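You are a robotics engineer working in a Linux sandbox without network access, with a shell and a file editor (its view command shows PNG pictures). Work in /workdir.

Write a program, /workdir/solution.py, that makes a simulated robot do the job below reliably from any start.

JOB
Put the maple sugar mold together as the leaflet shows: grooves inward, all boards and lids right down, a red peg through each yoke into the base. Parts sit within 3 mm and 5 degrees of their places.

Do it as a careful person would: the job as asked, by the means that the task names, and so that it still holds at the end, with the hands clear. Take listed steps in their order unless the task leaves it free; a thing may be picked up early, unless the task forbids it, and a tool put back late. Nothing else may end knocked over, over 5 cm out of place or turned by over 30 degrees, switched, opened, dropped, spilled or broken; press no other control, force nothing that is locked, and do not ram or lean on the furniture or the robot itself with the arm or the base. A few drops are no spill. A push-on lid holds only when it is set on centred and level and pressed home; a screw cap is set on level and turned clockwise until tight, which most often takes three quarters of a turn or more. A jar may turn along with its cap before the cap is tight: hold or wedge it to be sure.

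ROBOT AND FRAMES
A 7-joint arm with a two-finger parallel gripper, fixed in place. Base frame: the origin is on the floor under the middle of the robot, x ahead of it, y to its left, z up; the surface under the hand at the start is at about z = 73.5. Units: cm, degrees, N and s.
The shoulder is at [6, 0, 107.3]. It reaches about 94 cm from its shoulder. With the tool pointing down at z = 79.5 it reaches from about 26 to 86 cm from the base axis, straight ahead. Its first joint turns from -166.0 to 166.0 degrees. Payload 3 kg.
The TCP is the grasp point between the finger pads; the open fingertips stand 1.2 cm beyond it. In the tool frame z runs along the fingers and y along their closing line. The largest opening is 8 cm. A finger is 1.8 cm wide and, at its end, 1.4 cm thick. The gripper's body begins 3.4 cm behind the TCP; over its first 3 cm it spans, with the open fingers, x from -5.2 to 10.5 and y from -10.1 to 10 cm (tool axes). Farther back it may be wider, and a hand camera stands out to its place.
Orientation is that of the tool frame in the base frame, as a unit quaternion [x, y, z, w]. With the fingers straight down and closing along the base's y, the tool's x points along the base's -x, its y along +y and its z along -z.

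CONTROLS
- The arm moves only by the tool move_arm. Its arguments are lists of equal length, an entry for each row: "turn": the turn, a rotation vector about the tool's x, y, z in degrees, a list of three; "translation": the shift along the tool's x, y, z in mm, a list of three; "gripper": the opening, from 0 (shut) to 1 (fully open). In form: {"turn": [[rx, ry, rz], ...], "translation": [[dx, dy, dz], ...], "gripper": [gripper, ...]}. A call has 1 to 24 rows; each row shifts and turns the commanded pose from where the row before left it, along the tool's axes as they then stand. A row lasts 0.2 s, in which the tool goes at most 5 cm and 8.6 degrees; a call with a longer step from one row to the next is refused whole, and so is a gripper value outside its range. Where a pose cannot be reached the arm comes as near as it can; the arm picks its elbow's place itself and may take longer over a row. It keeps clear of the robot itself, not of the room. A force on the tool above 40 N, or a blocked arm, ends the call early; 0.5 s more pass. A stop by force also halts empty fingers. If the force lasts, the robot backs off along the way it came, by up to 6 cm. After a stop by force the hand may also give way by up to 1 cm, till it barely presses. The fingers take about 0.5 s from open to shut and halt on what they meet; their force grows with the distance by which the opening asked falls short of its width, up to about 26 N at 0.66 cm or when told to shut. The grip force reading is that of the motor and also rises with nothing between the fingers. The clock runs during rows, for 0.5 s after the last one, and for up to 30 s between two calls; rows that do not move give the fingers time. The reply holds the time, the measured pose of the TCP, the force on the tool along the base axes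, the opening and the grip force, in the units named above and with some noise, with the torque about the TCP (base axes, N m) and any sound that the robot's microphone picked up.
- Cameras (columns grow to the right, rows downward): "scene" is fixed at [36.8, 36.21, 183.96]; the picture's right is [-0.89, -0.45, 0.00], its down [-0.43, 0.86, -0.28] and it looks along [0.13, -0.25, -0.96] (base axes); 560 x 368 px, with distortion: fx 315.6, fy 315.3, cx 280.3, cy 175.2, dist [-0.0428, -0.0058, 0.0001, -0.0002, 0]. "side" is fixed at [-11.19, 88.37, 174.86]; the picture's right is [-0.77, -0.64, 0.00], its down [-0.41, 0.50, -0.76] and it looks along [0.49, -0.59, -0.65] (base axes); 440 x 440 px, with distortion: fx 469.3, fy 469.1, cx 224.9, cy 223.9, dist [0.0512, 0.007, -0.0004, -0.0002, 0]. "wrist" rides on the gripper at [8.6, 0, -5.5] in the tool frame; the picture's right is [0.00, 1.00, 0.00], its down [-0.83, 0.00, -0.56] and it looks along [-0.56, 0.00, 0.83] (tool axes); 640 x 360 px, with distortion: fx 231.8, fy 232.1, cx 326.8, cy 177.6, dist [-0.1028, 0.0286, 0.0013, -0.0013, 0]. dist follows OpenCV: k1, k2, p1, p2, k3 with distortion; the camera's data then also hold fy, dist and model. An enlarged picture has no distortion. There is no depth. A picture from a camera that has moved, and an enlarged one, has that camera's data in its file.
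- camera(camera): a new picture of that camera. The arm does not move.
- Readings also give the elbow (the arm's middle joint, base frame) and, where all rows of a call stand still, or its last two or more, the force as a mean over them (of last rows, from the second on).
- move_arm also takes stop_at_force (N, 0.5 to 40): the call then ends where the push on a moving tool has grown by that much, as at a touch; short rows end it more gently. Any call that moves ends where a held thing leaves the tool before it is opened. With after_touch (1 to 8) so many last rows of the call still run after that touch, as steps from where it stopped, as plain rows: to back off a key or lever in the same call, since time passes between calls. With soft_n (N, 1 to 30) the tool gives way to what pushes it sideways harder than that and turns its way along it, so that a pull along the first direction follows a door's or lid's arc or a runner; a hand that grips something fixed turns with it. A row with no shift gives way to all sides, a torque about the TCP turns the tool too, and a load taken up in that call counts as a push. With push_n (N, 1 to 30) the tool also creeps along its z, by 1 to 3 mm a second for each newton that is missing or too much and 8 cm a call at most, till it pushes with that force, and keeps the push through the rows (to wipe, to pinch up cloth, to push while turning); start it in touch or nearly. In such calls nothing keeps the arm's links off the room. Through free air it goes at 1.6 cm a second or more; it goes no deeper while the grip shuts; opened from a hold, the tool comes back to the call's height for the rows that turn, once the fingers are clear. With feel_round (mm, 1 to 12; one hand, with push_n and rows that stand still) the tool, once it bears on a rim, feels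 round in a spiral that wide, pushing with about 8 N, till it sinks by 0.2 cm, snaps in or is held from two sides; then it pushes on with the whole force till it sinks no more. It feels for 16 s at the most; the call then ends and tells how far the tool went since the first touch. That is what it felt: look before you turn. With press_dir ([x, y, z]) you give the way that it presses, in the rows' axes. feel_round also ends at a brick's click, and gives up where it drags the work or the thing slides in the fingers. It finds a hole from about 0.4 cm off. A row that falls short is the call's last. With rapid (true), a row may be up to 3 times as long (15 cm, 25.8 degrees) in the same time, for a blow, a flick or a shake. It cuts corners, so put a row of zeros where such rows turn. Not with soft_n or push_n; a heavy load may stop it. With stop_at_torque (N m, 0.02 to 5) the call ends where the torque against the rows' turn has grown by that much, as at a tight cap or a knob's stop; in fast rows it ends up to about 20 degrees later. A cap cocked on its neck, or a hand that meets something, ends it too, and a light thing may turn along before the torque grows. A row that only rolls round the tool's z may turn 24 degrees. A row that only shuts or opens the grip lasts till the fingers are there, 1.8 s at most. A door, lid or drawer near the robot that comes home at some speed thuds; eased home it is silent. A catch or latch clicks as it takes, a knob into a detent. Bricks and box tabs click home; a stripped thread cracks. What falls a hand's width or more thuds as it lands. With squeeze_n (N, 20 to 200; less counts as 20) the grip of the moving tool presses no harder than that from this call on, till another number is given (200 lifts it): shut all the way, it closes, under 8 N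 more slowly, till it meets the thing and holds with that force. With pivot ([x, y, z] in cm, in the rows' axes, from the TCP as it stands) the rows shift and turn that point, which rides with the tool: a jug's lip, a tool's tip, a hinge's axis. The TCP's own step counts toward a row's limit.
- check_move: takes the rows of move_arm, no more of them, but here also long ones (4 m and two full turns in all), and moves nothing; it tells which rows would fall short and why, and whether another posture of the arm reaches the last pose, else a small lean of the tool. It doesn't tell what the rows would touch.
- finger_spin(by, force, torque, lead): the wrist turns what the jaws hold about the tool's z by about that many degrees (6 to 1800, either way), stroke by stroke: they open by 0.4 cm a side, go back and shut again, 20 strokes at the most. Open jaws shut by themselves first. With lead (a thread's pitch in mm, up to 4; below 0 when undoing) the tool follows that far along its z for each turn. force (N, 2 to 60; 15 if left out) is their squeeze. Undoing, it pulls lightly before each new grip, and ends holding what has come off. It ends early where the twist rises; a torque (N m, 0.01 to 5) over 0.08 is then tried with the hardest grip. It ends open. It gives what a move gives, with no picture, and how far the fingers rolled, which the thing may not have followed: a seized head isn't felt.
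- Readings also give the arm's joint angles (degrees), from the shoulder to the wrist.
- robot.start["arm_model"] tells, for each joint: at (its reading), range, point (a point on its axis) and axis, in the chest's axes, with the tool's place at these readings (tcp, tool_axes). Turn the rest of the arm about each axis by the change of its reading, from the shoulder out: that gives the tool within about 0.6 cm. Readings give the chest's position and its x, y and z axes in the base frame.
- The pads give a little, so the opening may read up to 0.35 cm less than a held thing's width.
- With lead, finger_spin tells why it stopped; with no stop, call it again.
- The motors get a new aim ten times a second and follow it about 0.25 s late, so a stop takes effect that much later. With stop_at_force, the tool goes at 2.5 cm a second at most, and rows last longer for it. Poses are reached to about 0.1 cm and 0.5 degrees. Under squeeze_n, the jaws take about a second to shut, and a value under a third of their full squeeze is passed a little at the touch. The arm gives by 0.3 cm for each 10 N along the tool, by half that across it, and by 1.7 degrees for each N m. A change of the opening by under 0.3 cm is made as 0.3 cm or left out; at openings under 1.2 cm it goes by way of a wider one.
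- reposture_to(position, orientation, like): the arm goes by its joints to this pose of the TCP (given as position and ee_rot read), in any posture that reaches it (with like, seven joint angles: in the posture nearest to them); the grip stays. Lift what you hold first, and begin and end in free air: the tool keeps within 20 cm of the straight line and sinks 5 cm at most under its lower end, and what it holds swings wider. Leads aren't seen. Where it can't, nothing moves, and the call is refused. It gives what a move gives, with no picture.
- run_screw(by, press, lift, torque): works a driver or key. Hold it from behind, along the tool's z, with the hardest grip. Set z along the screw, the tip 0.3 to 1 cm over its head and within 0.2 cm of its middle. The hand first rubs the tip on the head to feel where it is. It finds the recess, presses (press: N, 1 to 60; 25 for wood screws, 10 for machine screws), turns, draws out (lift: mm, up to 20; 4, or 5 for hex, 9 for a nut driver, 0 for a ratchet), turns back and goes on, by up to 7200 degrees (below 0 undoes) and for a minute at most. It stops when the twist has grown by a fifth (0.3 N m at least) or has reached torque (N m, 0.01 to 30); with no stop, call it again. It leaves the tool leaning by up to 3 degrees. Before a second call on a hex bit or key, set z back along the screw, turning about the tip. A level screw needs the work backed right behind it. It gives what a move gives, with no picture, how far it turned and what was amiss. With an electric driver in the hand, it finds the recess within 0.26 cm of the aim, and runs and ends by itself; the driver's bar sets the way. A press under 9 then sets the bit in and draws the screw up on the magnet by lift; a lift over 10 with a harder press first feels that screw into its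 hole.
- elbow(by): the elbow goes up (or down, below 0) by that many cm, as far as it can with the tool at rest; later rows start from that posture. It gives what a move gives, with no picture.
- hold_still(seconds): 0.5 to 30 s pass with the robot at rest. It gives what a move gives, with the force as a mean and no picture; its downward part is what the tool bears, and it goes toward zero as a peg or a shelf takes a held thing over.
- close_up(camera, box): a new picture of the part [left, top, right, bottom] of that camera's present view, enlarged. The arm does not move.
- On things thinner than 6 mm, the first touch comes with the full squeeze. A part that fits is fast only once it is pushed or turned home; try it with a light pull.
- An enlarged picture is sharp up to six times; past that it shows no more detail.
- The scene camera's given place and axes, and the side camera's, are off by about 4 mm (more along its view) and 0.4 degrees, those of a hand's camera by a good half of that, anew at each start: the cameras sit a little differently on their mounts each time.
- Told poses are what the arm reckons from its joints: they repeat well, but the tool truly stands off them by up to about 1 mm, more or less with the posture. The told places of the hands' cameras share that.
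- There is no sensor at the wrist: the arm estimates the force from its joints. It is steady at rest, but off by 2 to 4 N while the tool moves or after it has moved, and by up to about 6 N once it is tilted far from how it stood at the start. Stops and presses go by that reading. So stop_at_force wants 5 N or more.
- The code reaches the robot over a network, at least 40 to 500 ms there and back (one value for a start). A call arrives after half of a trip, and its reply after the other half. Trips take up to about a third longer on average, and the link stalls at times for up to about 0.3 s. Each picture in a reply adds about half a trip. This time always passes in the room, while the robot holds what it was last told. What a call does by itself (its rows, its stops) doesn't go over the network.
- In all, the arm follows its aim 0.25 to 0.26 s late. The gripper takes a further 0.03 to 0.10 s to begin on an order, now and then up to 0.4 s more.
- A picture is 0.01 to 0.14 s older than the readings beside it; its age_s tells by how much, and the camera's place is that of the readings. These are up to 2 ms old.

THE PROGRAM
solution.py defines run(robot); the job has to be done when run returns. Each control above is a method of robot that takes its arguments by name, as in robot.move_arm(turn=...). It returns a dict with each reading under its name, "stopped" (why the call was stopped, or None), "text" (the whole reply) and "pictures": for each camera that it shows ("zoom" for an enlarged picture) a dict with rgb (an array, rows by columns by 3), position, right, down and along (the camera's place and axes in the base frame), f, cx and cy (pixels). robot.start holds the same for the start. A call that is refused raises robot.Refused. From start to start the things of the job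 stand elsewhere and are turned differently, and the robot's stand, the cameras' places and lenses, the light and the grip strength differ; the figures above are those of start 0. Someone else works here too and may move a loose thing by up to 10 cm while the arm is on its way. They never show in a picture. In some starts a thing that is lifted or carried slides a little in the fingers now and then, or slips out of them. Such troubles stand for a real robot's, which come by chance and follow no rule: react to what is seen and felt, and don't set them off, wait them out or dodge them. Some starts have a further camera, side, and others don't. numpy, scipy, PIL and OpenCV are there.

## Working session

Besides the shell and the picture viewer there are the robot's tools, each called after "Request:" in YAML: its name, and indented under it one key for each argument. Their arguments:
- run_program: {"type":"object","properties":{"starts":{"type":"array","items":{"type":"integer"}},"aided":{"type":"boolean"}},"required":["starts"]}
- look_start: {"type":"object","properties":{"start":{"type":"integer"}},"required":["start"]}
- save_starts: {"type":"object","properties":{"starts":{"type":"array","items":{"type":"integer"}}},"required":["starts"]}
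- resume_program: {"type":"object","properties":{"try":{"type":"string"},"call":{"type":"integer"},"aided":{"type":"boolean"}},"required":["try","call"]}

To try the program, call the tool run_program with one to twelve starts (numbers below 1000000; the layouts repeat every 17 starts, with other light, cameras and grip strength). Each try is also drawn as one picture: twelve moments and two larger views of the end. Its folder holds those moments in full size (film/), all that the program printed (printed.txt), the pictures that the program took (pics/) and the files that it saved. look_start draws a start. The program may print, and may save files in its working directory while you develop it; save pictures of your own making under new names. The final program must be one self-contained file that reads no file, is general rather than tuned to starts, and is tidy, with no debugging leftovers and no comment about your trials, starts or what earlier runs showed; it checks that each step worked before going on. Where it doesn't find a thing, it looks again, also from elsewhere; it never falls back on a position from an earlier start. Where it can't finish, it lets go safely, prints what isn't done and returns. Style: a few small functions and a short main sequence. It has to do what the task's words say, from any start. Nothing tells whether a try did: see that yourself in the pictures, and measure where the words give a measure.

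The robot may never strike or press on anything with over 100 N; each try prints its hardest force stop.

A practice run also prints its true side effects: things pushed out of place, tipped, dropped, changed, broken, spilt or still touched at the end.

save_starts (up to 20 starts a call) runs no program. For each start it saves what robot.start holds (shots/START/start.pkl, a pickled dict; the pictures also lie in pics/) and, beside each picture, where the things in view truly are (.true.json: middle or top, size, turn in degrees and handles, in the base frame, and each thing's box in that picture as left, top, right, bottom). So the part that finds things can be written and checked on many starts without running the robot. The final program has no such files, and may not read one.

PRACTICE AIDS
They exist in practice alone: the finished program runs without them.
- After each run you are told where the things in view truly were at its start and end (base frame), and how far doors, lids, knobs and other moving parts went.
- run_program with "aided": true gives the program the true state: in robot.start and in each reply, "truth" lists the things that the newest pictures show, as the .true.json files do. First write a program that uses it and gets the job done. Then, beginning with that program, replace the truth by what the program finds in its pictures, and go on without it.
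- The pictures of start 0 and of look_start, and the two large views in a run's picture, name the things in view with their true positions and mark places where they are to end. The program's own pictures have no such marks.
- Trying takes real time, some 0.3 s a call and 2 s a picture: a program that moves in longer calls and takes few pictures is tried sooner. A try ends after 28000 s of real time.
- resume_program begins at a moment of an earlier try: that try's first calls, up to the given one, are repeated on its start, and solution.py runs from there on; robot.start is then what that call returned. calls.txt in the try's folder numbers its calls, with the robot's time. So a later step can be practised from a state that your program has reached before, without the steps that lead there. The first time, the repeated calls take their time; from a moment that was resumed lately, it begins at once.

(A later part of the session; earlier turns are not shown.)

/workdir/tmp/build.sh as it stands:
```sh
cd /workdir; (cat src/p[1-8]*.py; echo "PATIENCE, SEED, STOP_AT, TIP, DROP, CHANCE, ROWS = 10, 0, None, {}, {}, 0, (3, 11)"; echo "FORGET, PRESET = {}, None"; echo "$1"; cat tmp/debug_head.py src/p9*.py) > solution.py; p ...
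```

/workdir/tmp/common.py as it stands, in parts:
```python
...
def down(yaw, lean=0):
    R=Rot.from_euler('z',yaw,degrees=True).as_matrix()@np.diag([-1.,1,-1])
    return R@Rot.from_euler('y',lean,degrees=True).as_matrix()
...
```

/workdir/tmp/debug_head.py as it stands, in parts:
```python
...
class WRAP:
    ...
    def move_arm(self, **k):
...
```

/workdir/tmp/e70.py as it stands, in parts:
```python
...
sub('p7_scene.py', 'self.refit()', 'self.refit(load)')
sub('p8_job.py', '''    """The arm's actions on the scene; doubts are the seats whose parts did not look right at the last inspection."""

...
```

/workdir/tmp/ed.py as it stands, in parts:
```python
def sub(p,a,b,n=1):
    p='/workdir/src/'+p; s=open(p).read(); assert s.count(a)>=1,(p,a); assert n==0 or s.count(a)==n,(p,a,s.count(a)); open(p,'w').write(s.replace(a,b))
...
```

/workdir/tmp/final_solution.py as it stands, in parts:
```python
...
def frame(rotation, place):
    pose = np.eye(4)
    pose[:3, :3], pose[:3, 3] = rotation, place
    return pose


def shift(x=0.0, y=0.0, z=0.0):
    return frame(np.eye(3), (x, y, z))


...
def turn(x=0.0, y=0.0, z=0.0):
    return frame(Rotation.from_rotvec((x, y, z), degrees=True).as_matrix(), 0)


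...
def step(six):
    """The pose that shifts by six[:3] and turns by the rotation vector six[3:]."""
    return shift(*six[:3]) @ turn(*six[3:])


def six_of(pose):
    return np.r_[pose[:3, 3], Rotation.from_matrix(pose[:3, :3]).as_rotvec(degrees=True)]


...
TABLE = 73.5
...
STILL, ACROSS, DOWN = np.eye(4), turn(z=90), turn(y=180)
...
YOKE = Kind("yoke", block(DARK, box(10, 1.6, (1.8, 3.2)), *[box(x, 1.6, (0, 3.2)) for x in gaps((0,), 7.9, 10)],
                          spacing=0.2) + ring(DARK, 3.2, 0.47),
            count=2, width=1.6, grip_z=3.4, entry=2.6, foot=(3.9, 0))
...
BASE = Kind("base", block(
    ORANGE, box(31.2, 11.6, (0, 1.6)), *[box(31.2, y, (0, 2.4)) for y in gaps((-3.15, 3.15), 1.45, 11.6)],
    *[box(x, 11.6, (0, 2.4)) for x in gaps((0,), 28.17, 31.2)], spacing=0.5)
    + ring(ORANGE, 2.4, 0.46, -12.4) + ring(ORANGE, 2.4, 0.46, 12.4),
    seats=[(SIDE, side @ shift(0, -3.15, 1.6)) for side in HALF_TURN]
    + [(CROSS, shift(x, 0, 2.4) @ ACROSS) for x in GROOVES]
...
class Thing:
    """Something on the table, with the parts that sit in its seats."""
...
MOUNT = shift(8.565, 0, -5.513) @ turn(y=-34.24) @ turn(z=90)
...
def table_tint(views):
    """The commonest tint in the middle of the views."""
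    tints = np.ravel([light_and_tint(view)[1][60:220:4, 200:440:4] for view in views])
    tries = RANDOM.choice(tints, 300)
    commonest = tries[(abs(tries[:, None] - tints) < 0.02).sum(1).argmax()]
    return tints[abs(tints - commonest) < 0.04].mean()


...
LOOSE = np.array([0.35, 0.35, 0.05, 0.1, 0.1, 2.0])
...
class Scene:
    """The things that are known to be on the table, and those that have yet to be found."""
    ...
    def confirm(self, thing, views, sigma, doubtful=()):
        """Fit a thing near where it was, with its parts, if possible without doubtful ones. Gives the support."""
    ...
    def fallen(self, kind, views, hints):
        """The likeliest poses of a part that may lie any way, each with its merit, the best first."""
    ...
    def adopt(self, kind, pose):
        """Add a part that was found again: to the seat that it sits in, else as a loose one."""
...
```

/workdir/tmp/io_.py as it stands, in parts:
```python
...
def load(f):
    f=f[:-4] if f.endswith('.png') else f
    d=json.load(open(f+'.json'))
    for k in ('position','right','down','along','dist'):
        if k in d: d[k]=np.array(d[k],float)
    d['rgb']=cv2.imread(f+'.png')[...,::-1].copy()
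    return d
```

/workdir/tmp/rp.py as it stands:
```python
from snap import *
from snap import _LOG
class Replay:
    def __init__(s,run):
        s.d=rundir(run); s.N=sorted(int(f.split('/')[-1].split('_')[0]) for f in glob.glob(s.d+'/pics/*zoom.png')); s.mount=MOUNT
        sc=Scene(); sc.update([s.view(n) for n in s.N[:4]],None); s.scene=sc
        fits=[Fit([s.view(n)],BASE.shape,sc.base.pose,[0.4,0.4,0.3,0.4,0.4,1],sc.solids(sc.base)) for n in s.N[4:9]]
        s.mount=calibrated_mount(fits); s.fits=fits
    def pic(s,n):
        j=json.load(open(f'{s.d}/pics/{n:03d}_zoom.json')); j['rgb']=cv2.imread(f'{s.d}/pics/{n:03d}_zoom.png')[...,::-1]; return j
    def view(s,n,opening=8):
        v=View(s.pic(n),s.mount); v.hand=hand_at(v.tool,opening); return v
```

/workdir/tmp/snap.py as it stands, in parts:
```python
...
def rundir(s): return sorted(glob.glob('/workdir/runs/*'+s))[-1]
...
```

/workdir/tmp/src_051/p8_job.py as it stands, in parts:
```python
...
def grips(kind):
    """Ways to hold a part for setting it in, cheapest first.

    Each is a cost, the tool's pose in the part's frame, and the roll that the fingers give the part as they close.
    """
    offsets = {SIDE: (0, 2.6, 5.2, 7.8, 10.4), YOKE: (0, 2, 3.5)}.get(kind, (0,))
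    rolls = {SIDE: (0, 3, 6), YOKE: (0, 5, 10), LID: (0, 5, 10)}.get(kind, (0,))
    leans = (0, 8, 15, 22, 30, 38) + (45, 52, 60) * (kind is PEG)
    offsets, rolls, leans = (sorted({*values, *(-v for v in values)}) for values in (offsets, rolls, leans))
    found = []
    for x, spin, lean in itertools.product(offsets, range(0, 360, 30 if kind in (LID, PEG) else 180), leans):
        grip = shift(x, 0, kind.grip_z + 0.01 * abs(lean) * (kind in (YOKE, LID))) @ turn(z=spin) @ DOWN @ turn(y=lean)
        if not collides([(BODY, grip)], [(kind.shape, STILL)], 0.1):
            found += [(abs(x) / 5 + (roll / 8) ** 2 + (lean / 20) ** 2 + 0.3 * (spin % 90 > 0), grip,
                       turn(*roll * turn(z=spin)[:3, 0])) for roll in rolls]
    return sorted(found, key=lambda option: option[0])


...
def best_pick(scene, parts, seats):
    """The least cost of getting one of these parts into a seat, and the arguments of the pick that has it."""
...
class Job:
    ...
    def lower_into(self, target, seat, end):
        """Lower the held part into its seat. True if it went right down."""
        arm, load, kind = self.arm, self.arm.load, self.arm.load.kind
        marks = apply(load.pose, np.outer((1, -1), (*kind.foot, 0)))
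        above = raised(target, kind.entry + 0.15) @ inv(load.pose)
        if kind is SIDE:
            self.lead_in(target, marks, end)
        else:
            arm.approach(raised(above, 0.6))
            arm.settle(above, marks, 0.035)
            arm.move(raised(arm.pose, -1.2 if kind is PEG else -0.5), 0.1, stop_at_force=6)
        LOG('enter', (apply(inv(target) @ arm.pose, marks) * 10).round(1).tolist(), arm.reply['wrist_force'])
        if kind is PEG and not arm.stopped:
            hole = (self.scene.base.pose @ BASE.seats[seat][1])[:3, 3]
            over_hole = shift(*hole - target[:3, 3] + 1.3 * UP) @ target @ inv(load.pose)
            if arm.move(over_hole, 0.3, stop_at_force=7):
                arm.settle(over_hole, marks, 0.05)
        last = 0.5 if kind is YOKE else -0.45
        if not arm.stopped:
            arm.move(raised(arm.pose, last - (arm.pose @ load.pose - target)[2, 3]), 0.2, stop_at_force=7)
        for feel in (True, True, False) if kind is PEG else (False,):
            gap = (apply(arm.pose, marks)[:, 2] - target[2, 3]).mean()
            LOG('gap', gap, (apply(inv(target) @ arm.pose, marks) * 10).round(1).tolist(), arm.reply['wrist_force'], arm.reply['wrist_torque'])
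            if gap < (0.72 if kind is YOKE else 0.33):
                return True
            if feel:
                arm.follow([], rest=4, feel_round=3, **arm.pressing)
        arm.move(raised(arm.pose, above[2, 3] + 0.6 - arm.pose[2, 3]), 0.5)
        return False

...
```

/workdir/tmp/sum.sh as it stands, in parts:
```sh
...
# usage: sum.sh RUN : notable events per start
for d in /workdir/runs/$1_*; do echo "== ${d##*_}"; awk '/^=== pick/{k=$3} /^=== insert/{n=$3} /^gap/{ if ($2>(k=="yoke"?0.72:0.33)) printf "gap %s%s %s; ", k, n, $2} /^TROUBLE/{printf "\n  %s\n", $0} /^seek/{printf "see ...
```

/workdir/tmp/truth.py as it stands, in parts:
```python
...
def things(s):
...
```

```bash
cd /workdir; awk '$1>=0.58' tmp/yg.txt | cut -c6-170; cat > solution.py <<'E'
def run(robot):
    def show(t, r): print(t, r["position"], r["wrist_force"], r["wrist_torque"], r["stopped"])
    def go(steps, **k): return robot.move_arm(turn=[[0,0,0]]*len(steps), translation=steps, gripper=[0]*len(steps), **k)
    show('up', go([[0,0,-2]]*2))
    show('down', go([[0,0,2]]*8, stop_at_force=7))
    r = go([[0,0,0]]*4, feel_round=3, push_n=8); show('feel', r); print(r['text'][-400:])
    show('up', go([[0,0,-1.5]]))
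E
```

```text
free 025_start1 gap 0.58 [[38.7, -0.7, 5.9], [-39.3, -0.6, 5.7]] [0.9, 0.4, 2.7] [0.24, -0.1, 0.26]
free 039_start303 gap 0.58 [[39.2, 0.5, 5.8], [-38.8, 0.4, 5.7]] [-0.7, -1.1, 1.3] [0.01, 0.0, 0.01]
free 025_start0 gap 0.60 [[38.9, -1.1, 5.6], [-39.1, -1.2, 6.4]] [1.7, -0.9, 4.7] [-0.06, 0.3, 0.06]
free 032_start207 gap 0.60 [[38.6, -0.3, 6.0], [-39.4, -0.1, 6.1]] [0.1, -2.3, 2.5] [0.26, -0.02, 0.16]
free 033_start215 gap 0.61 [[39.0, 0.1, 6.1], [-39.0, -0.1, 6.1]] [-0.4, 0.2, 2.1] [0.01, -0.16, -0.06]
free 036_start216 gap 0.61 [[39.6, 0.7, 6.0], [-38.4, 0.6, 6.3]] [-3.0, -1.4, 3.0] [-0.04, -0.03, 0.02]
STOP 029_start118 gap 0.62 [[38.7, 0.1, 6.3], [-39.3, 0.3, 6.2]] [0.6, 1.0, 3.5] [0.15, 0.16, 0.15]
free 032_start210 gap 0.62 [[39.0, -0.4, 6.3], [-39.0, -0.3, 6.1]] [-0.6, 1.9, -0.2] [-0.16, -0.11, 0.21]
free 032_start209 gap 0.63 [[39.4, 0.6, 6.4], [-38.6, 0.2, 6.2]] [-0.1, -0.2, 2.3] [-0.11, 0.05, 0.07]
free 033_start213 gap 0.63 [[39.7, -0.9, 6.7], [-38.3, -0.6, 5.9]] [0.8, 1.6, 3.7] [-0.14, 0.11, -0.17]
free 025_start0 gap 0.64 [[40.3, -0.9, 6.4], [-37.7, -0.8, 6.3]] [0.3, 0.4, 4.8] [-0.02, 0.07, 0.02]
free 026_start108 gap 0.65 [[38.0, 0.3, 6.3], [-40.0, 0.2, 6.7]] [-0.6, 0.2, 2.6] [-0.16, 0.06, -0.09]
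free 031_start202 gap 0.66 [[39.2, 0.9, 6.5], [-38.8, 1.0, 6.7]] [-0.4, 0.4, -0.5] [0.05, 0.0, 0.3]
free 036_start216 gap 0.66 [[37.9, 0.3, 6.4], [-40.1, 0.0, 6.7]] [-2.6, -1.7, 3.6] [-0.09, 0.01, 0.01]
free 039_start303 gap 0.66 [[38.4, -0.2, 6.5], [-39.6, -0.5, 6.8]] [-1.2, 1.1, 4.3] [-0.06, -0.13, -0.02]
free 030_start131 gap 0.67 [[40.0, 0.1, 6.8], [-38.0, -0.1, 6.7]] [-1.1, -0.2, 4.2] [-0.09, 0.11, -0.02]
STOP 033_start215 gap 0.68 [[39.5, -0.4, 7.1], [-38.5, -0.6, 6.6]] [-1.2, -1.4, 5.9] [-0.01, 0.01, 0.0]
free 029_start120 gap 0.68 [[38.5, 0.0, 6.7], [-39.5, -0.3, 7.0]] [-1.4, 0.6, 3.6] [-0.03, -0.23, 0.05]
free 029_start120 gap 0.68 [[39.1, 0.0, 6.9], [-38.9, 0.3, 6.7]] [-0.6, 1.4, 7.8] [0.08, 0.12, -0.04]
free 030_start132 gap 0.68 [[38.9, -0.3, 6.9], [-39.1, 0.4, 6.7]] [0.6, 2.6, 2.9] [-0.31, 0.13, 0.13]
free 034_start202 gap 0.68 [[38.5, -0.3, 7.0], [-39.5, -0.2, 6.7]] [0.2, 0.2, 1.6] [0.04, -0.26, 0.16]
STOP 034_start202 gap 0.69 [[39.2, 0.4, 6.8], [-38.8, 0.1, 6.9]] [-0.1, 1.6, -1.3] [-0.23, -0.11, 0.19]
free 031_start200 gap 0.70 [[39.2, -0.5, 7.0], [-38.8, -0.5, 7.0]] [-1.2, -0.3, 2.0] [0.34, 0.0, 0.11]
free 032_start208 gap 0.70 [[38.9, 0.6, 6.8], [-39.1, 0.8, 7.3]] [0.6, 1.1, 4.3] [0.15, 0.2, 0.05]
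STOP 031_start201 gap 0.71 [[38.6, 0.1, 7.0], [-39.4, -0.1, 7.1]] [-1.0, 0.5, 1.4] [-0.1, -0.3, 0.1]
free 033_start217 gap 0.72 [[38.9, -0.8, 7.4], [-39.1, -1.1, 7.1]] [-1.6, -0.8, 4.8] [0.19, 0.03, 0.24]
free 030_start131 gap 0.73 [[38.5, -0.2, 7.3], [-39.5, -0.1, 7.3]] [-1.8, 0.4, 2.7] [0.04, 0.0, 0.26]
free 030_start132 gap 0.73 [[39.5, 0.7, 7.5], [-38.5, 1.1, 7.0]] [-1.3, 0.8, 5.0] [-0.36, 0.02, -0.08]
free 030_start133 gap 0.73 [[38.5, 0.2, 7.1], [-39.5, 0.4, 7.6]] [-1.5, -1.3, 3.7] [0.0, -0.16, 0.02]
free 034_start208 gap 0.73 [[39.3, -0.8, 7.3], [-38.6, -0.6, 7.2]] [-1.6, 0.3, 5.6] [-0.17, -0.21, -0.11]
free 033_start213 gap 0.75 [[40.2, -0.0, 7.7], [-37.8, 0.1, 7.3]] [-0.3, -0.2, 2.8] [-0.2, 0.18, -0.04]
free 030_start131 gap 0.76 [[38.3, 0.4, 7.4], [-39.7, 0.1, 7.7]] [-0.7, 0.1, 4.7] [-0.03, 0.15, 0.16]
STOP 033_start213 gap 0.77 [[39.9, -0.3, 7.8], [-38.1, -0.4, 7.5]] [0.2, 0.3, 0.7] [-0.14, 0.14, 0.0]
free 033_start213 gap 0.78 [[39.2, -0.2, 7.9], [-38.8, -0.3, 7.6]] [1.4, -0.5, 6.6] [-0.24, 0.26, 0.06]
free 033_start213 gap 0.78 [[40.3, 0.1, 8.0], [-37.7, 0.1, 7.6]] [0.7, -2.2, 5.2] [-0.07, 0.13, -0.1]
STOP 030_start131 gap 0.92 [[39.2, -0.6, 9.5], [-38.8, -0.5, 9.0]] [-0.2, 1.3, -1.0] [-0.09, 0.07, 0.12]
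```

Request:
resume_program:
  try: "052_start327"
  call: 264

```text
start 327: the program ran to its end; ended at 530 s after 4 calls; force stops 0; side effects: mould cross1 is still touched; mould yoke2 is still touched; picture: runs/054_start327/film.png
truly, at the start (base frame, cm): sugar mold base middle [56.1, 22.1, 74.7], turned 32.0 degrees; grooved side board middle [70.5, 56.6, 76.9], turned -78.0 degrees; grooved side board middle [65.2, 55.5, 76.9], turned 102.0 degrees; cross board middle [54.8, 59.1, 76.5], turned -97.0 degrees; cross board middle [54.3, 54.9, 76.5], turned -97.0 degrees; cross board middle [53.8, 50.7, 76.5], turned -97.0 degrees; cross board middle [53.3, 46.5, 76.5], turned -97.0 degrees; cross board middle [52.8, 42.4, 76.5], turned -97.0 degrees; dark yoke middle [46.3, 3.3, 75.1], turned -107.0 degrees; red peg middle [46.5, -20.6, 78.4], turned -99.0 degrees; dark yoke middle [48.0, -6.6, 75.1], turned -158.0 degrees; red peg middle [51.4, -21.5, 78.4], turned -99.0 degrees; press lid middle [62.4, -2.4, 75.3], turned -102.0 degrees; press lid middle [58.8, -11.5, 75.3], turned -109.0 degrees; press lid middle [71.3, -2.0, 75.3], turned -84.0 degrees; press lid middle [77.1, -11.3, 75.3], turned -117.0 degrees
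truly, at the end (base frame, cm): sugar mold base middle [55.9, 21.9, 74.7], turned 32.0 degrees; grooved side board middle [57.6, 19.1, 77.9], turned -148.0 degrees; grooved side board middle [54.2, 24.6, 77.9], turned 32.0 degrees; cross board middle [64.8, 27.2, 78.3], turned -148.0 degrees; cross board middle [60.3, 24.6, 78.3], turned -148.0 degrees; cross board middle [55.9, 21.8, 78.3], turned -148.0 degrees; cross board middle [51.5, 19.1, 78.3], turned -148.0 degrees; cross board middle [47.1, 16.4, 78.3], turned -148.0 degrees; dark yoke middle [46.3, 3.3, 75.1], turned -107.0 degrees; red peg middle [46.5, -20.6, 78.4], turned -99.0 degrees; dark yoke middle [66.5, 28.3, 80.2], turned -149.0 degrees; red peg middle [51.4, -21.5, 78.4], turned -99.0 degrees; press lid middle [62.4, -2.4, 75.3], turned -102.0 degrees; press lid middle [58.8, -11.5, 75.3], turned -109.0 degrees; press lid middle [71.3, -2.0, 75.3], turned -84.0 degrees; press lid middle [77.1, -11.3, 75.3], turned -117.0 degrees
up [66.66, 28.5, 82.54] [-0.2, 1.0, -1.8] [-0.1, -0.04, -0.05] None
down [66.67, 28.52, 81.91] [-0.7, 1.3, 1.4] [-0.13, 0.02, -0.05] stopped in row 6: the force on the tool changed by as much as was asked; the commanded pose now lies on the row's line, as far along as the tool got
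feel [66.54, 28.22, 81.93] [-0.2, 4.8, 4.8] [-0.28, 0.08, -0.05] None
-0.92, 0.23, 7.64]
wrist_torque: [-0.28, 0.08, -0.05]
grip_width: 1.52
finger_force: 24.1
joint angles: [31.3, 40.1, -7.0, 99.3, 6.7, 40.8, -100.3]
elbow: [29.31, 13.0, 126.2]
joints allow a turn about the tool's z of: [240.0, -140.0]
the tool went since the first touch: [-0.16, -0.32, 0.01]
chest position: [-0.01, 0.01, 107.3]
chest axes: [[1.0, 0.0, 0.0002], [0.0, 1.0, 0.0], [-0.0002, 0.0, 1.0]]
up [66.49, 28.19, 81.93] [0.0, 4.0, 1.8] [-0.13, -0.06, 0.07] None
```

```bash
cd /workdir; cp tmp/final_solution.py solution.py
```

```text
(no output)
```

```bash
cd /workdir/tmp; cat > e73.py <<'E'
from ed import *
sub('p8_job.py','''        last = 0.5 if kind is YOKE else -0.45
''','')
sub('p8_job.py','last - (arm.pose @ load.pose - target)[2, 3]','-0.45 - (arm.pose @ load.pose - target)[2, 3]')
sub('p8_job.py','0.72 if kind is YOKE','0.6 if kind is YOKE')
sub('p8_job.py','YOKE: (0, 2, 3.5)}','YOKE: (0, 2, 3.5, 5.1)}')
sub('p8_job.py','''"""Lower the held part into its seat. True if it went right down."""''','''"""Lower the held part into its seat. True if it went right down; a yoke, till a finger meets the boards."""''')
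E
python3 e73.py; sed -i 's/0.72:0.33/0.6:0.33/' sum.sh; cat > t73.py <<'E'
from rp import *
from rp import _LOG
R=Replay.__new__(Replay); R.d=rundir('052_start327'); R.mount=pickle.load(open('m327.pkl','rb'))
sc=Scene(); sc.base=Thing(BASE,shift(56.0,22.1,TABLE)@turn(z=32),range(7)); sc.things=[sc.base]
V=[R.view(n) for n in (329,333)]; print(sc.confirm(sc.base,V,LOOSE),six_of(sc.base.pose))
sc.tint=table_tint([R.view(n) for n in (315,318,321,325)])
V=[R.view(n) for n in (337,340,343)]
seat=sc.base.pose@BASE.seats[8][1]
m,p=sc.fallen(YOKE,V,[seat])[0]; print(m,six_of(inv(seat)@p)); sc.adopt(YOKE,p); y=sc.things[-1]
t=time.time(); c,b=best_pick(sc,[y],[7,8]); print(c,time.time()-t, b and (six_of(b[1]@DOWN),six_of(b[2]),b[3:]))
for name,pose in (('seated',seat),('rolled other way',seat@shift(0,0.25,0.5)@shift(z=1.6)@turn(x=26)@shift(z=-1.6)),('rolled',seat@shift(0,-0.25,0.5)@shift(z=1.6)@turn(x=-26)@shift(z=-1.6)),('pitched',seat@shift(0.3,0,1.2)@turn(y=14))):
    y.pose=pose; c,b=best_pick(sc,[y],[7,8]); print(name,c,b and (six_of(b[1]@DOWN),six_of(b[2]),b[3:]))
E
python3 t73.py
```

```text
0.7946254037031927 [56.07 21.89 73.54 -0.19 -0.07 31.89]
0.5304506732326509 [ -0.08  -0.79   0.6   -0.81  31.32 177.11]
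1.643613518249995 0.20201873779296875 (array([  5.1,   0. ,   3.4,   0. ,  -0. , 180. ]), array([0., 0., 0., 0., 0., 0.]), (1.6, 4.0))
seated 1.0986101257361758 (array([ 5.1,  0. ,  3.4,  0. , -0. ,  0. ]), array([0., 0., 0., 0., 0., 0.]), (1.6, 4.0))
rolled other way 1.0452835361276778 (array([ 0. ,  0. ,  3.4,  0. , -0. ,  0. ]), array([ 0.,  0.,  0., -5.,  0.,  0.]), (1.6, 4.0))
rolled 2.0528003753094115 (array([ 5.1,  0. ,  3.4,  0. , -0. ,  0. ]), array([0., 0., 0., 5., 0., 0.]), (1.6, 4.0))
pitched 0.3488996109392545 (array([ 0. ,  0. ,  3.4,  0. , -0. ,  0. ]), array([0., 0., 0., 0., 0., 0.]), (1.6, 4.0))
```

```bash
cd /workdir/tmp; bash build.sh 'PATIENCE=8; PRESET=([0.024, -0.062, 0.094, 0.077, 0.052, -0.013],(56.07,21.9,31.9),range(8))'
```

```text
(no output)
```

Request:
resume_program:
  try: "052_start327"
  call: 321

```text
start 327: the program ran to its end; ended at 1538 s after 404 calls; force stops 0; side effects: none; picture: runs/055_start327/film.png
truly, at the start (base frame, cm): sugar mold base middle [56.1, 22.1, 74.7], turned 32.0 degrees; grooved side board middle [70.5, 56.6, 76.9], turned -78.0 degrees; grooved side board middle [65.2, 55.5, 76.9], turned 102.0 degrees; cross board middle [54.8, 59.1, 76.5], turned -97.0 degrees; cross board middle [54.3, 54.9, 76.5], turned -97.0 degrees; cross board middle [53.8, 50.7, 76.5], turned -97.0 degrees; cross board middle [53.3, 46.5, 76.5], turned -97.0 degrees; cross board middle [52.8, 42.4, 76.5], turned -97.0 degrees; dark yoke middle [46.3, 3.3, 75.1], turned -107.0 degrees; red peg middle [46.5, -20.6, 78.4], turned -99.0 degrees; dark yoke middle [48.0, -6.6, 75.1], turned -158.0 degrees; red peg middle [51.4, -21.5, 78.4], turned -99.0 degrees; press lid middle [62.4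, -2.4, 75.3], turned -102.0 degrees; press lid middle [58.8, -11.5, 75.3], turned -109.0 degrees; press lid middle [71.3, -2.0, 75.3], turned -84.0 degrees; press lid middle [77.1, -11.3, 75.3], turned -117.0 degrees
truly, at the end (base frame, cm): sugar mold base middle [56.0, 22.1, 74.7], turned 32.0 degrees; grooved side board middle [57.6, 19.4, 77.9], turned -148.0 degrees; grooved side board middle [54.3, 24.7, 77.9], turned 32.0 degrees; cross board middle [64.8, 27.6, 78.3], turned -148.0 degrees; cross board middle [60.4, 24.8, 78.3], turned -147.0 degrees; cross board middle [55.9, 22.1, 78.3], turned -148.0 degrees; cross board middle [51.5, 19.3, 78.3], turned -147.0 degrees; cross board middle [47.1, 16.6, 78.3], turned -148.0 degrees; dark yoke middle [45.4, 15.6, 79.7], turned -148.0 degrees; red peg middle [45.5, 15.6, 79.1], turned -58.0 degrees; dark yoke middle [66.5, 28.5, 79.7], turned -148.0 degrees; red peg middle [66.5, 28.5, 79.1], turned -28.0 degrees; press lid middle [58.2, 23.4, 81.7], turned -149.0 degrees; press lid middle [62.6, 26.2, 81.7], turned -149.0 degrees; press lid middle [49.4, 17.9, 81.7], turned 32.0 degrees; press lid middle [53.8, 20.7, 81.7], turned -148.0 degrees
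1169 10 no peg can be got at
done 15 [] 1538.0
```

```bash
cd /workdir; cp tmp/final_solution.py solution.py; grep -v "^  *part\|^part\|^snap\|rack\|leaflet\|peg block" runs/055_start327/log.txt | cut -c1-170 | head -50
```

```text
confirm base 0.83 5154 [-0.01 -0.07 0.12 -0.06 0.04 0.05]
confirm peg 0.65 50 [-0.12 -0.01 0. -0.01 -0.23 0. ]
confirm peg 0.63 113 [ 0.11 0. 0. -0.22 -0.48 -0.04]
find yoke [] 0.08 [ 35.82 41.98 73.36 0.04 -0.06 -89.3 ]
find lid [] 0.86 [ 62.34 -2.69 73.51 0.15 -0. -12.45]
find lid [] 0.82 [71.19 -2.29 73.56 0.04 0.06 5.49]
find lid [] 0.70 [ 76.88 -11.53 73.38 -0.03 0.01 -27.77]
find lid [] 0.82 [ 58.67 -11.79 73.43 0.05 0.07 161.91]
seek yoke 12 [48.17 11.21 75.1 ] 0.08 [ 46.34 2.75 78.07 -15.85 -64.58 23.85]
seek yoke 6 [ 95.9 -13.23 77.37] 0.06 [ 99.02 -9.99 76.66 125.47 125.46 3.09]
seek yoke 6 [34.53 30.21 73.35] 0.14 [ 31.32 32.72 74.89 -87.85 6.71 6.79]
seek yoke 6 [34.5 42.03 73.48] 0.20 [ 35.49 43.17 73.93 -7.39 7.55 -89.93]
seek yoke 6 [66.32 28.29 79.98] 0.60 [ 67.3 28.82 78.75 -11.66 -22.59 120.17]
confirm base 0.79 1242 [ 0.03 0.08 0.05 -0.13 -0.04 -0.04]
sits 7 0.88 459 [-0.07 -0.01 -0.05 0.41 -0.01 0.36] 0.11 #15
sits 6 0.73 219 [ 0.09 0.12 0.17 -0.57 0.04 0.58] 0.26 #15
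sits 5 0.74 226 [ 0.01 0.09 0.23 -0.03 -0.17 0.97] 0.28 #15
sits 4 0.73 252 [ 0.12 0.06 0.14 -0.19 1.18 0.47] 0.26 #15
sits 3 0.60 228 [0.03 0.01 0.24 0.49 1.53 0.84] 0.33 #15
sits 2 0.79 217 [ 0.12 -0.08 0.12 0.84 0.73 0.82] 0.27 #15
=== pick yoke [ 67.3 28.82 78.75 -11.66 -22.59 120.17] grip [-5.1 0. 3.4 0. -0. 0. ] 0.00 1.60 2.90 [101.06 4.66 -20.42] 848.50
confirm yoke 0.79 239 [-0.01 0.18 -0.1 1.31 -2.07 -0.14] #16
settle 0 [[-0.2, 0.5]]
grip 1.52 24.30 [0.1, 1.0, 2.0]
=== insert 8 861.60
hold 0.82 129 [ 0.01 0.03 -0.06 -0.51 -0.23 -0.1 ] 1.52 #17
confirm base 0.74 1214 [-0.07 -0.06 0.04 0.04 0.02 0.07] #18
settle 3 [[-0.3, -0.0], [-0.3, -0.0]]
enter [[39.0, -0.3, 22.3], [-39.0, -0.1, 22.6]] [-0.3, 1.3, 1.1]
gap -0.04 [[38.7, -0.6, -0.4], [-39.3, -0.6, -0.4]] [-2.2, 0.4, 6.9] [-0.05, -0.05, 0.12]
confirm base 0.74 1140 [ 0.01 0.05 -0.02 -0.06 0.05 0.03] #19
sits 8 0.94 189 [-0.14 -0.08 -0.03 -0.29 0.27 0.7 ] 0.22 #19
confirm base 0.84 5848 [-0. -0.08 0.07 -0.06 0.05 -0.24]
confirm lid 0.83 976 [-0.05 0.06 0.07 -0.01 -0.01 -0.23]
confirm lid 0.84 1000 [-0. 0.05 0.07 -0.03 -0.02 -0.15]
confirm lid 0.86 759 [-0.09 0.05 0.03 -0.01 -0.03 0.51]
confirm lid 0.85 736 [-0.07 0.09 0.08 -0.01 -0.01 -1. ]
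confirm peg 0.67 100 [ 0.04 0.15 0.01 -0.48 0.23 0.02]
confirm peg 0.58 173 [ 0.11 0.14 -0. -0.32 -0.2 0.01]
seek peg 12 [69.37 24.07 77.45] 0.41 [ 80.03 22.51 81.11 91.35 -94.05 49.05]
seek peg 6 [79.49 8.03 78.59] 0.15 [ 80.97 13.16 80.01 85.53 -17.22 18.75]
seek peg 6 [ 46.39 -20.77 78.48] 0.60 [ 51.39 -21.57 74.31 0.65 0.17 -168.31]
seek peg 12 [69.37 24.07 77.45] 0.43 [ 80.16 22.46 80.96 107.72 62.23 -41.53]
seek peg 6 [78.94 9.56 79.23] 0.15 [ 79.88 11.88 79.68 102.23 36.77 -22.63]
seek peg 6 [ 46.39 -20.77 78.48] 0.41 [ 46.37 -20.77 74.25 0.06 0.35 -7.24]
confirm base 0.75 1234 [ 0.06 0.07 0.05 -0.1 -0.04 0.09]
sits 8 0.88 451 [-0.13 -0.07 -0. -0.59 -0.02 0.67] 0.20 #38
sits 7 0.91 460 [-0.04 -0.04 -0.02 0.56 0.07 0.29] 0.09 #38
sits 6 0.67 220 [ 0.01 0.14 0.19 -0.33 1.26 0.02] 0.30 #38
sits 5 0.80 226 [-0.01 0.09 0.21 0.05 -0.29 0.93] 0.27 #38
```

```bash
cd /workdir/tmp; cat > t74.py <<'E'
from rp import *
R=Replay('052_start331'); print(six_of(inv(MOUNT)@R.mount).round(3).tolist())
calls=[l.split() for l in open(R.d+'/calls.txt') if 'close_up' in l]
print(len(calls),len(R.N))
out=[]
for c,n in zip(calls,R.N):
    j=json.load(open(f'{R.d}/pics/{n:03d}_zoom.json')); told=frame(np.c_[j["right"], j["down"], j["along"]], j["position"]); t=step(six_of(told))@inv(MOUNT)
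    if t[2,3]<100: out.append('%s/%d@%d(%d,%d,%d)'%(c[0],n,float(c[1]),*t[:3,3]))
    elif out and out[-1]!='|': out.append('|')
print(' '.join(out))
E
python3 t74.py | cut -c1-9000
```

```text
[0.176, 0.158, -0.163, 0.114, 0.013, -0.067]
346 346
15/20@49(37,49,90) 18/23@53(32,49,90) 21/27@60(35,51,91) 24/31@65(33,49,91) 27/34@69(29,49,90) 30/38@78(19,76,85) 37/47@93(32,44,91) 39/49@94(32,44,91) 52/65@116(32,49,85) 55/69@121(25,78,85) 62/78@136(38,42,91) 64/80@138(38,42,91) 80/99@162(38,46,85) | 97/119@195(35,49,93) 101/124@205(35,49,93) 104/127@211(7,71,84) | 129/156@266(7,76,90) 132/159@272(5,75,91) 135/163@278(6,73,91) 140/169@297(35,49,93) 144/173@307(35,49,93) 148/178@317(7,73,84) | 171/203@370(6,78,90) 174/206@375(4,76,90) 177/209@381(6,74,90) 182/215@400(35,49,93) 186/219@410(35,49,93) 190/224@426(5,78,82) 199/233@445(20,46,79) 206/242@473(20,48,81) 213/249@485(20,48,79) 220/257@515(20,48,81) 227/264@528(20,48,79) 234/272@557(20,48,81) 241/279@569(20,48,79) 249/288@600(20,48,81) 256/295@612(20,48,79) 263/303@638(20,48,81) 271/311@651(20,48,79) 279/320@680(20,48,81) 286/327@692(20,47,79) 293/335@721(20,48,81) 300/342@733(21,47,79) 307/350@762(21,47,81) 314/357@774(20,48,80) 321/365@804(20,48,81) 329/373@817(21,47,79) 336/380@842(20,48,81) 343/388@854(21,47,79) 350/395@880(20,47,81) 357/403@892(20,48,79) 364/410@914(20,48,81) 371/417@926(20,48,79) 378/425@955(20,48,81) 386/433@968(20,48,79) 393/440@995(20,48,81) 402/450@1008(20,47,79) 409/457@1036(20,48,81) 416/464@1048(20,48,79) 423/472@1077(21,47,81) 431/480@1090(21,48,79) 438/488@1119(20,48,81) 445/495@1131(20,48,80) | 466/516@1172(35,49,93) 470/521@1182(35,49,93) 473/524@1202(20,48,81) 481/532@1218(50,50,80) 488/540@1253(50,50,81) 495/547@1265(51,49,79) 502/554@1298(50,50,81) 509/561@1310(48,47,79) 516/569@1338(47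,48,81) 523/576@1350(47,48,79) 530/583@1384(49,47,81) 537/591@1396(49,48,79) 544/598@1430(50,47,81) 551/605@1442(50,47,79) 559/614@1474(47,48,81) 566/621@1486(47,48,79) 573/628@1521(50,47,81) 580/635@1533(50,47,79) 587/643@1566(49,47,81) 594/650@1578(48,47,79) 601/657@1607(49,47,81) 608/664@1619(48,48,79) 616/673@1655(49,48,81) 623/680@1668(50,49,79) 630/687@1701(50,50,81) 640/697@1717(48,48,79) 647/705@1749(47,48,81) 654/712@1761(47,48,79) 661/719@1795(50,47,81) 668/726@1807(50,47,79) 675/734@1842(50,47,81) 682/741@1854(50,47,79) 689/748@1885(47,48,81) 700/759@1901(47,48,79) 707/766@1933(51,46,81) 715/775@1946(50,47,79) 722/782@1981(47,48,81) 730/790@1993(47,48,79) | 752/812@2040(35,49,93) 756/817@2050(35,49,93) 759/820@2074(50,47,81) 766/827@2088(53,26,79) 773/834@2122(53,26,81) 780/841@2134(53,26,79) 787/849@2171(52,28,81) 794/856@2183(53,28,79) 801/863@2219(53,26,81) 808/870@2231(53,26,79) 815/877@2266(53,27,81) 824/886@2280(53,26,80) 831/894@2317(53,26,81) 839/902@2330(53,26,79) 846/909@2366(52,28,81) 853/916@2378(52,28,79) 860/924@2416(53,25,81) 868/932@2428(53,26,79) 877/941@2467(53,26,81) 884/948@2479(53,26,79) 891/955@2513(53,26,81) 898/962@2525(53,26,79) 905/970@2561(53,27,81) 912/977@2573(53,26,79) 919/984@2608(53,26,81) 926/991@2620(53,26,79) 933/998@2654(52,28,81) 940/1005@2666(52,28,79) 947/1013@2700(53,28,81) 954/1020@2712(52,27,79) 961/1027@2752(53,26,81) 968/1034@2764(53,26,79) 975/1041@2797(53,26,81) 985/1051@2812(53,26,79) 992/1059@2852(52,27,81) 999/1066@2864(53,28,79) 1006/1073@2902(53,26,81) 1015/1082@2916(53,26,79) | 1035/1102@2959(35,49,93) 1039/1106@2969(35,50,93) 1042/1110@3003(53,26,81) 1053/1121@3020(50,47,79) 1060/1128@3060(47,48,81) 1067/1135@3072(47,48,79) 1074/1142@3111(47,48,81) 1081/1149@3123(47,48,79) 1088/1157@3167(49,47,81) 1095/1164@3179(49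,48,79) 1103/1172@3216(50,47,81) 1110/1179@3228(50,47,79) 1117/1186@3272(49,48,81) 1128/1197@3287(49,48,79) 1136/1205@3328(48,48,81) 1143/1213@3340(49,48,79) 1150/1220@3382(50,47,81) 1157/1227@3395(50,47,79) 1165/1235@3438(47,48,81) 1172/1242@3450(47,48,79) 1179/1249@3487(48,48,81) 1186/1256@3499(48,48,79) 1194/1265@3541(47,48,81) 1201/1272@3553(47,48,79) 1208/1279@3596(47,48,81) 1215/1286@3608(47,48,79) 1222/1293@3649(50,47,81) 1230/1301@3662(50,47,79) 1238/1310@3705(47,48,81) 1245/1317@3717(47,48,79) 1252/1324@3759(47,48,81) 1259/1331@3771(47,48,79) 1266/1338@3814(47,48,81) 1276/1348@3829(47,48,79) 1283/1355@3873(48,48,81) 1290/1362@3885(48,48,79) 1297/1370@3924(47,48,81) 1304/1377@3936(47,48,79) 1307/1380@3944(21,54,80) | 1329/1402@3990(35,49,93) 1333/1406@4000(35,49,93) 1337/1410@4038(24,55,81) 1345/1418@4057(47,48,79) 1353/1426@4092(50,47,81) 1360/1433@4104(50,47,79) 1368/1442@4139(49,47,81) 1377/1451@4153(48,48,79) 1384/1458@4188(50,47,81) 1393/1467@4201(50,47,79) 1400/1474@4240(47,48,81) 1407/1481@4252(47,48,79) 1414/1488@4290(50,47,81) 1421/1495@4302(50,47,79) 1428/1502@4341(48,47,81) 1435/1509@4353(48,48,79) 1442/1517@4395(48,48,81) 1450/1525@4408(49,48,79) 1457/1532@4445(47,48,81) 1464/1539@4457(47,48,79) 1471/1546@4498(47,48,81) 1478/1553@4510(49,51,79) 1485/1560@4545(49,51,81) 1492/1567@4557(47,48,79) 1499/1575@4599(48,48,81) 1506/1582@4611(48,48,79) 1513/1589@4649(47,48,81) 1525/1601@4666(47,48,79) 1532/1608@4701(48,48,81) 1540/1616@4714(48,47,79) 1547/1623@4748(50,47,81) 1557/1633@4764(50,47,79) 1564/1640@4799(49,47,81) 1571/1647@4812(48,47,79) 1578/1655@4849(48,47,81) 1585/1662@4860(48,48,79) 1592/1669@4901(50,47,81) 1599/1676@4914(52,48,79) | 1621/1698@4961(35,49,93) 1625/1702@4971(35,49,93) 1628/1705@4978(54,46,81) 1636/1713@4994(58,23,82) 1644/1721@5014(59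,21,84) 1652/1729@5032(35,60,88) 1654/1731@5033(35,60,88) 1663/1740@5051(35,60,85) 1666/1743@5056(8,67,84) 1673/1750@5070(35,55,88) 1675/1752@5072(35,55,88) 1683/1760@5089(35,55,85) 1686/1763@5094(10,63,84) 1693/1771@5108(35,49,88) 1695/1773@5109(35,49,88) 1708/1786@5130(35,49,85) 1711/1789@5136(11,59,84) 1719/1797@5150(35,44,88) 1721/1799@5152(35,44,88) 1729/1807@5168(35,44,85) 1732/1810@5173(12,56,84) 1742/1820@5189(35,39,88) 1744/1822@5191(35,39,88) 1754/1832@5209(35,39,85) | 1771/1849@5246(35,50,93) 1775/1853@5256(35,49,93) 1780/1858@5267(47,20,83) 1789/1867@5285(35,62,88) 1791/1869@5288(35,62,88) 1800/1878@5302(35,62,88) 1804/1882@5311(43,25,83) | 1825/1903@5355(35,49,93) 1829/1907@5365(35,49,93) 1833/1911@5374(39,29,83) 1844/1923@5394(38,37,88) 1846/1925@5397(38,37,88) 1862/1941@5417(38,37,87) | 1880/1959@5455(35,49,93) 1884/1963@5465(35,49,93) 1887/1966@5472(68,27,88) 1895/1974@5489(35,62,93) 1897/1976@5490(35,62,93) 1908/1987@5510(35,62,88) 1911/1990@5518(72,28,88) 1918/1997@5533(35,37,93) 1920/1999@5535(35,37,93) 1935/2014@5558(35,37,88) | 1951/2030@5590(35,49,94) 1955/2034@5600(35,49,94) 1958/2037@5606(66,47,83) 1966/2045@5621(35,42,87) 1968/2047@5623(35,42,87) 1976/2055@5635(35,42,88) 1979/2058@5642(61,34,83) 1986/2065@5656(35,47,87) 1988/2067@5658(35,47,87) 1998/2078@5672(35,47,88) 2001/2081@5679(73,39,83) 2009/2089@5696(35,52,87) 2011/2091@5697(35,52,87) 2025/2105@5715(35,52,88) 2028/2108@5722(53,36,83) | 2050/2130@5767(35,49,94) 2054/2134@5776(35,49,94) 2057/2137@5783(54,38,83) 2067/2147@5800(35,57,87) 2069/2149@5801(35,57,87) 2083/2163@5819(35,57,88) | 2100/2180@5854(35,49,94) 2104/2184@5864(35,49,94)
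```

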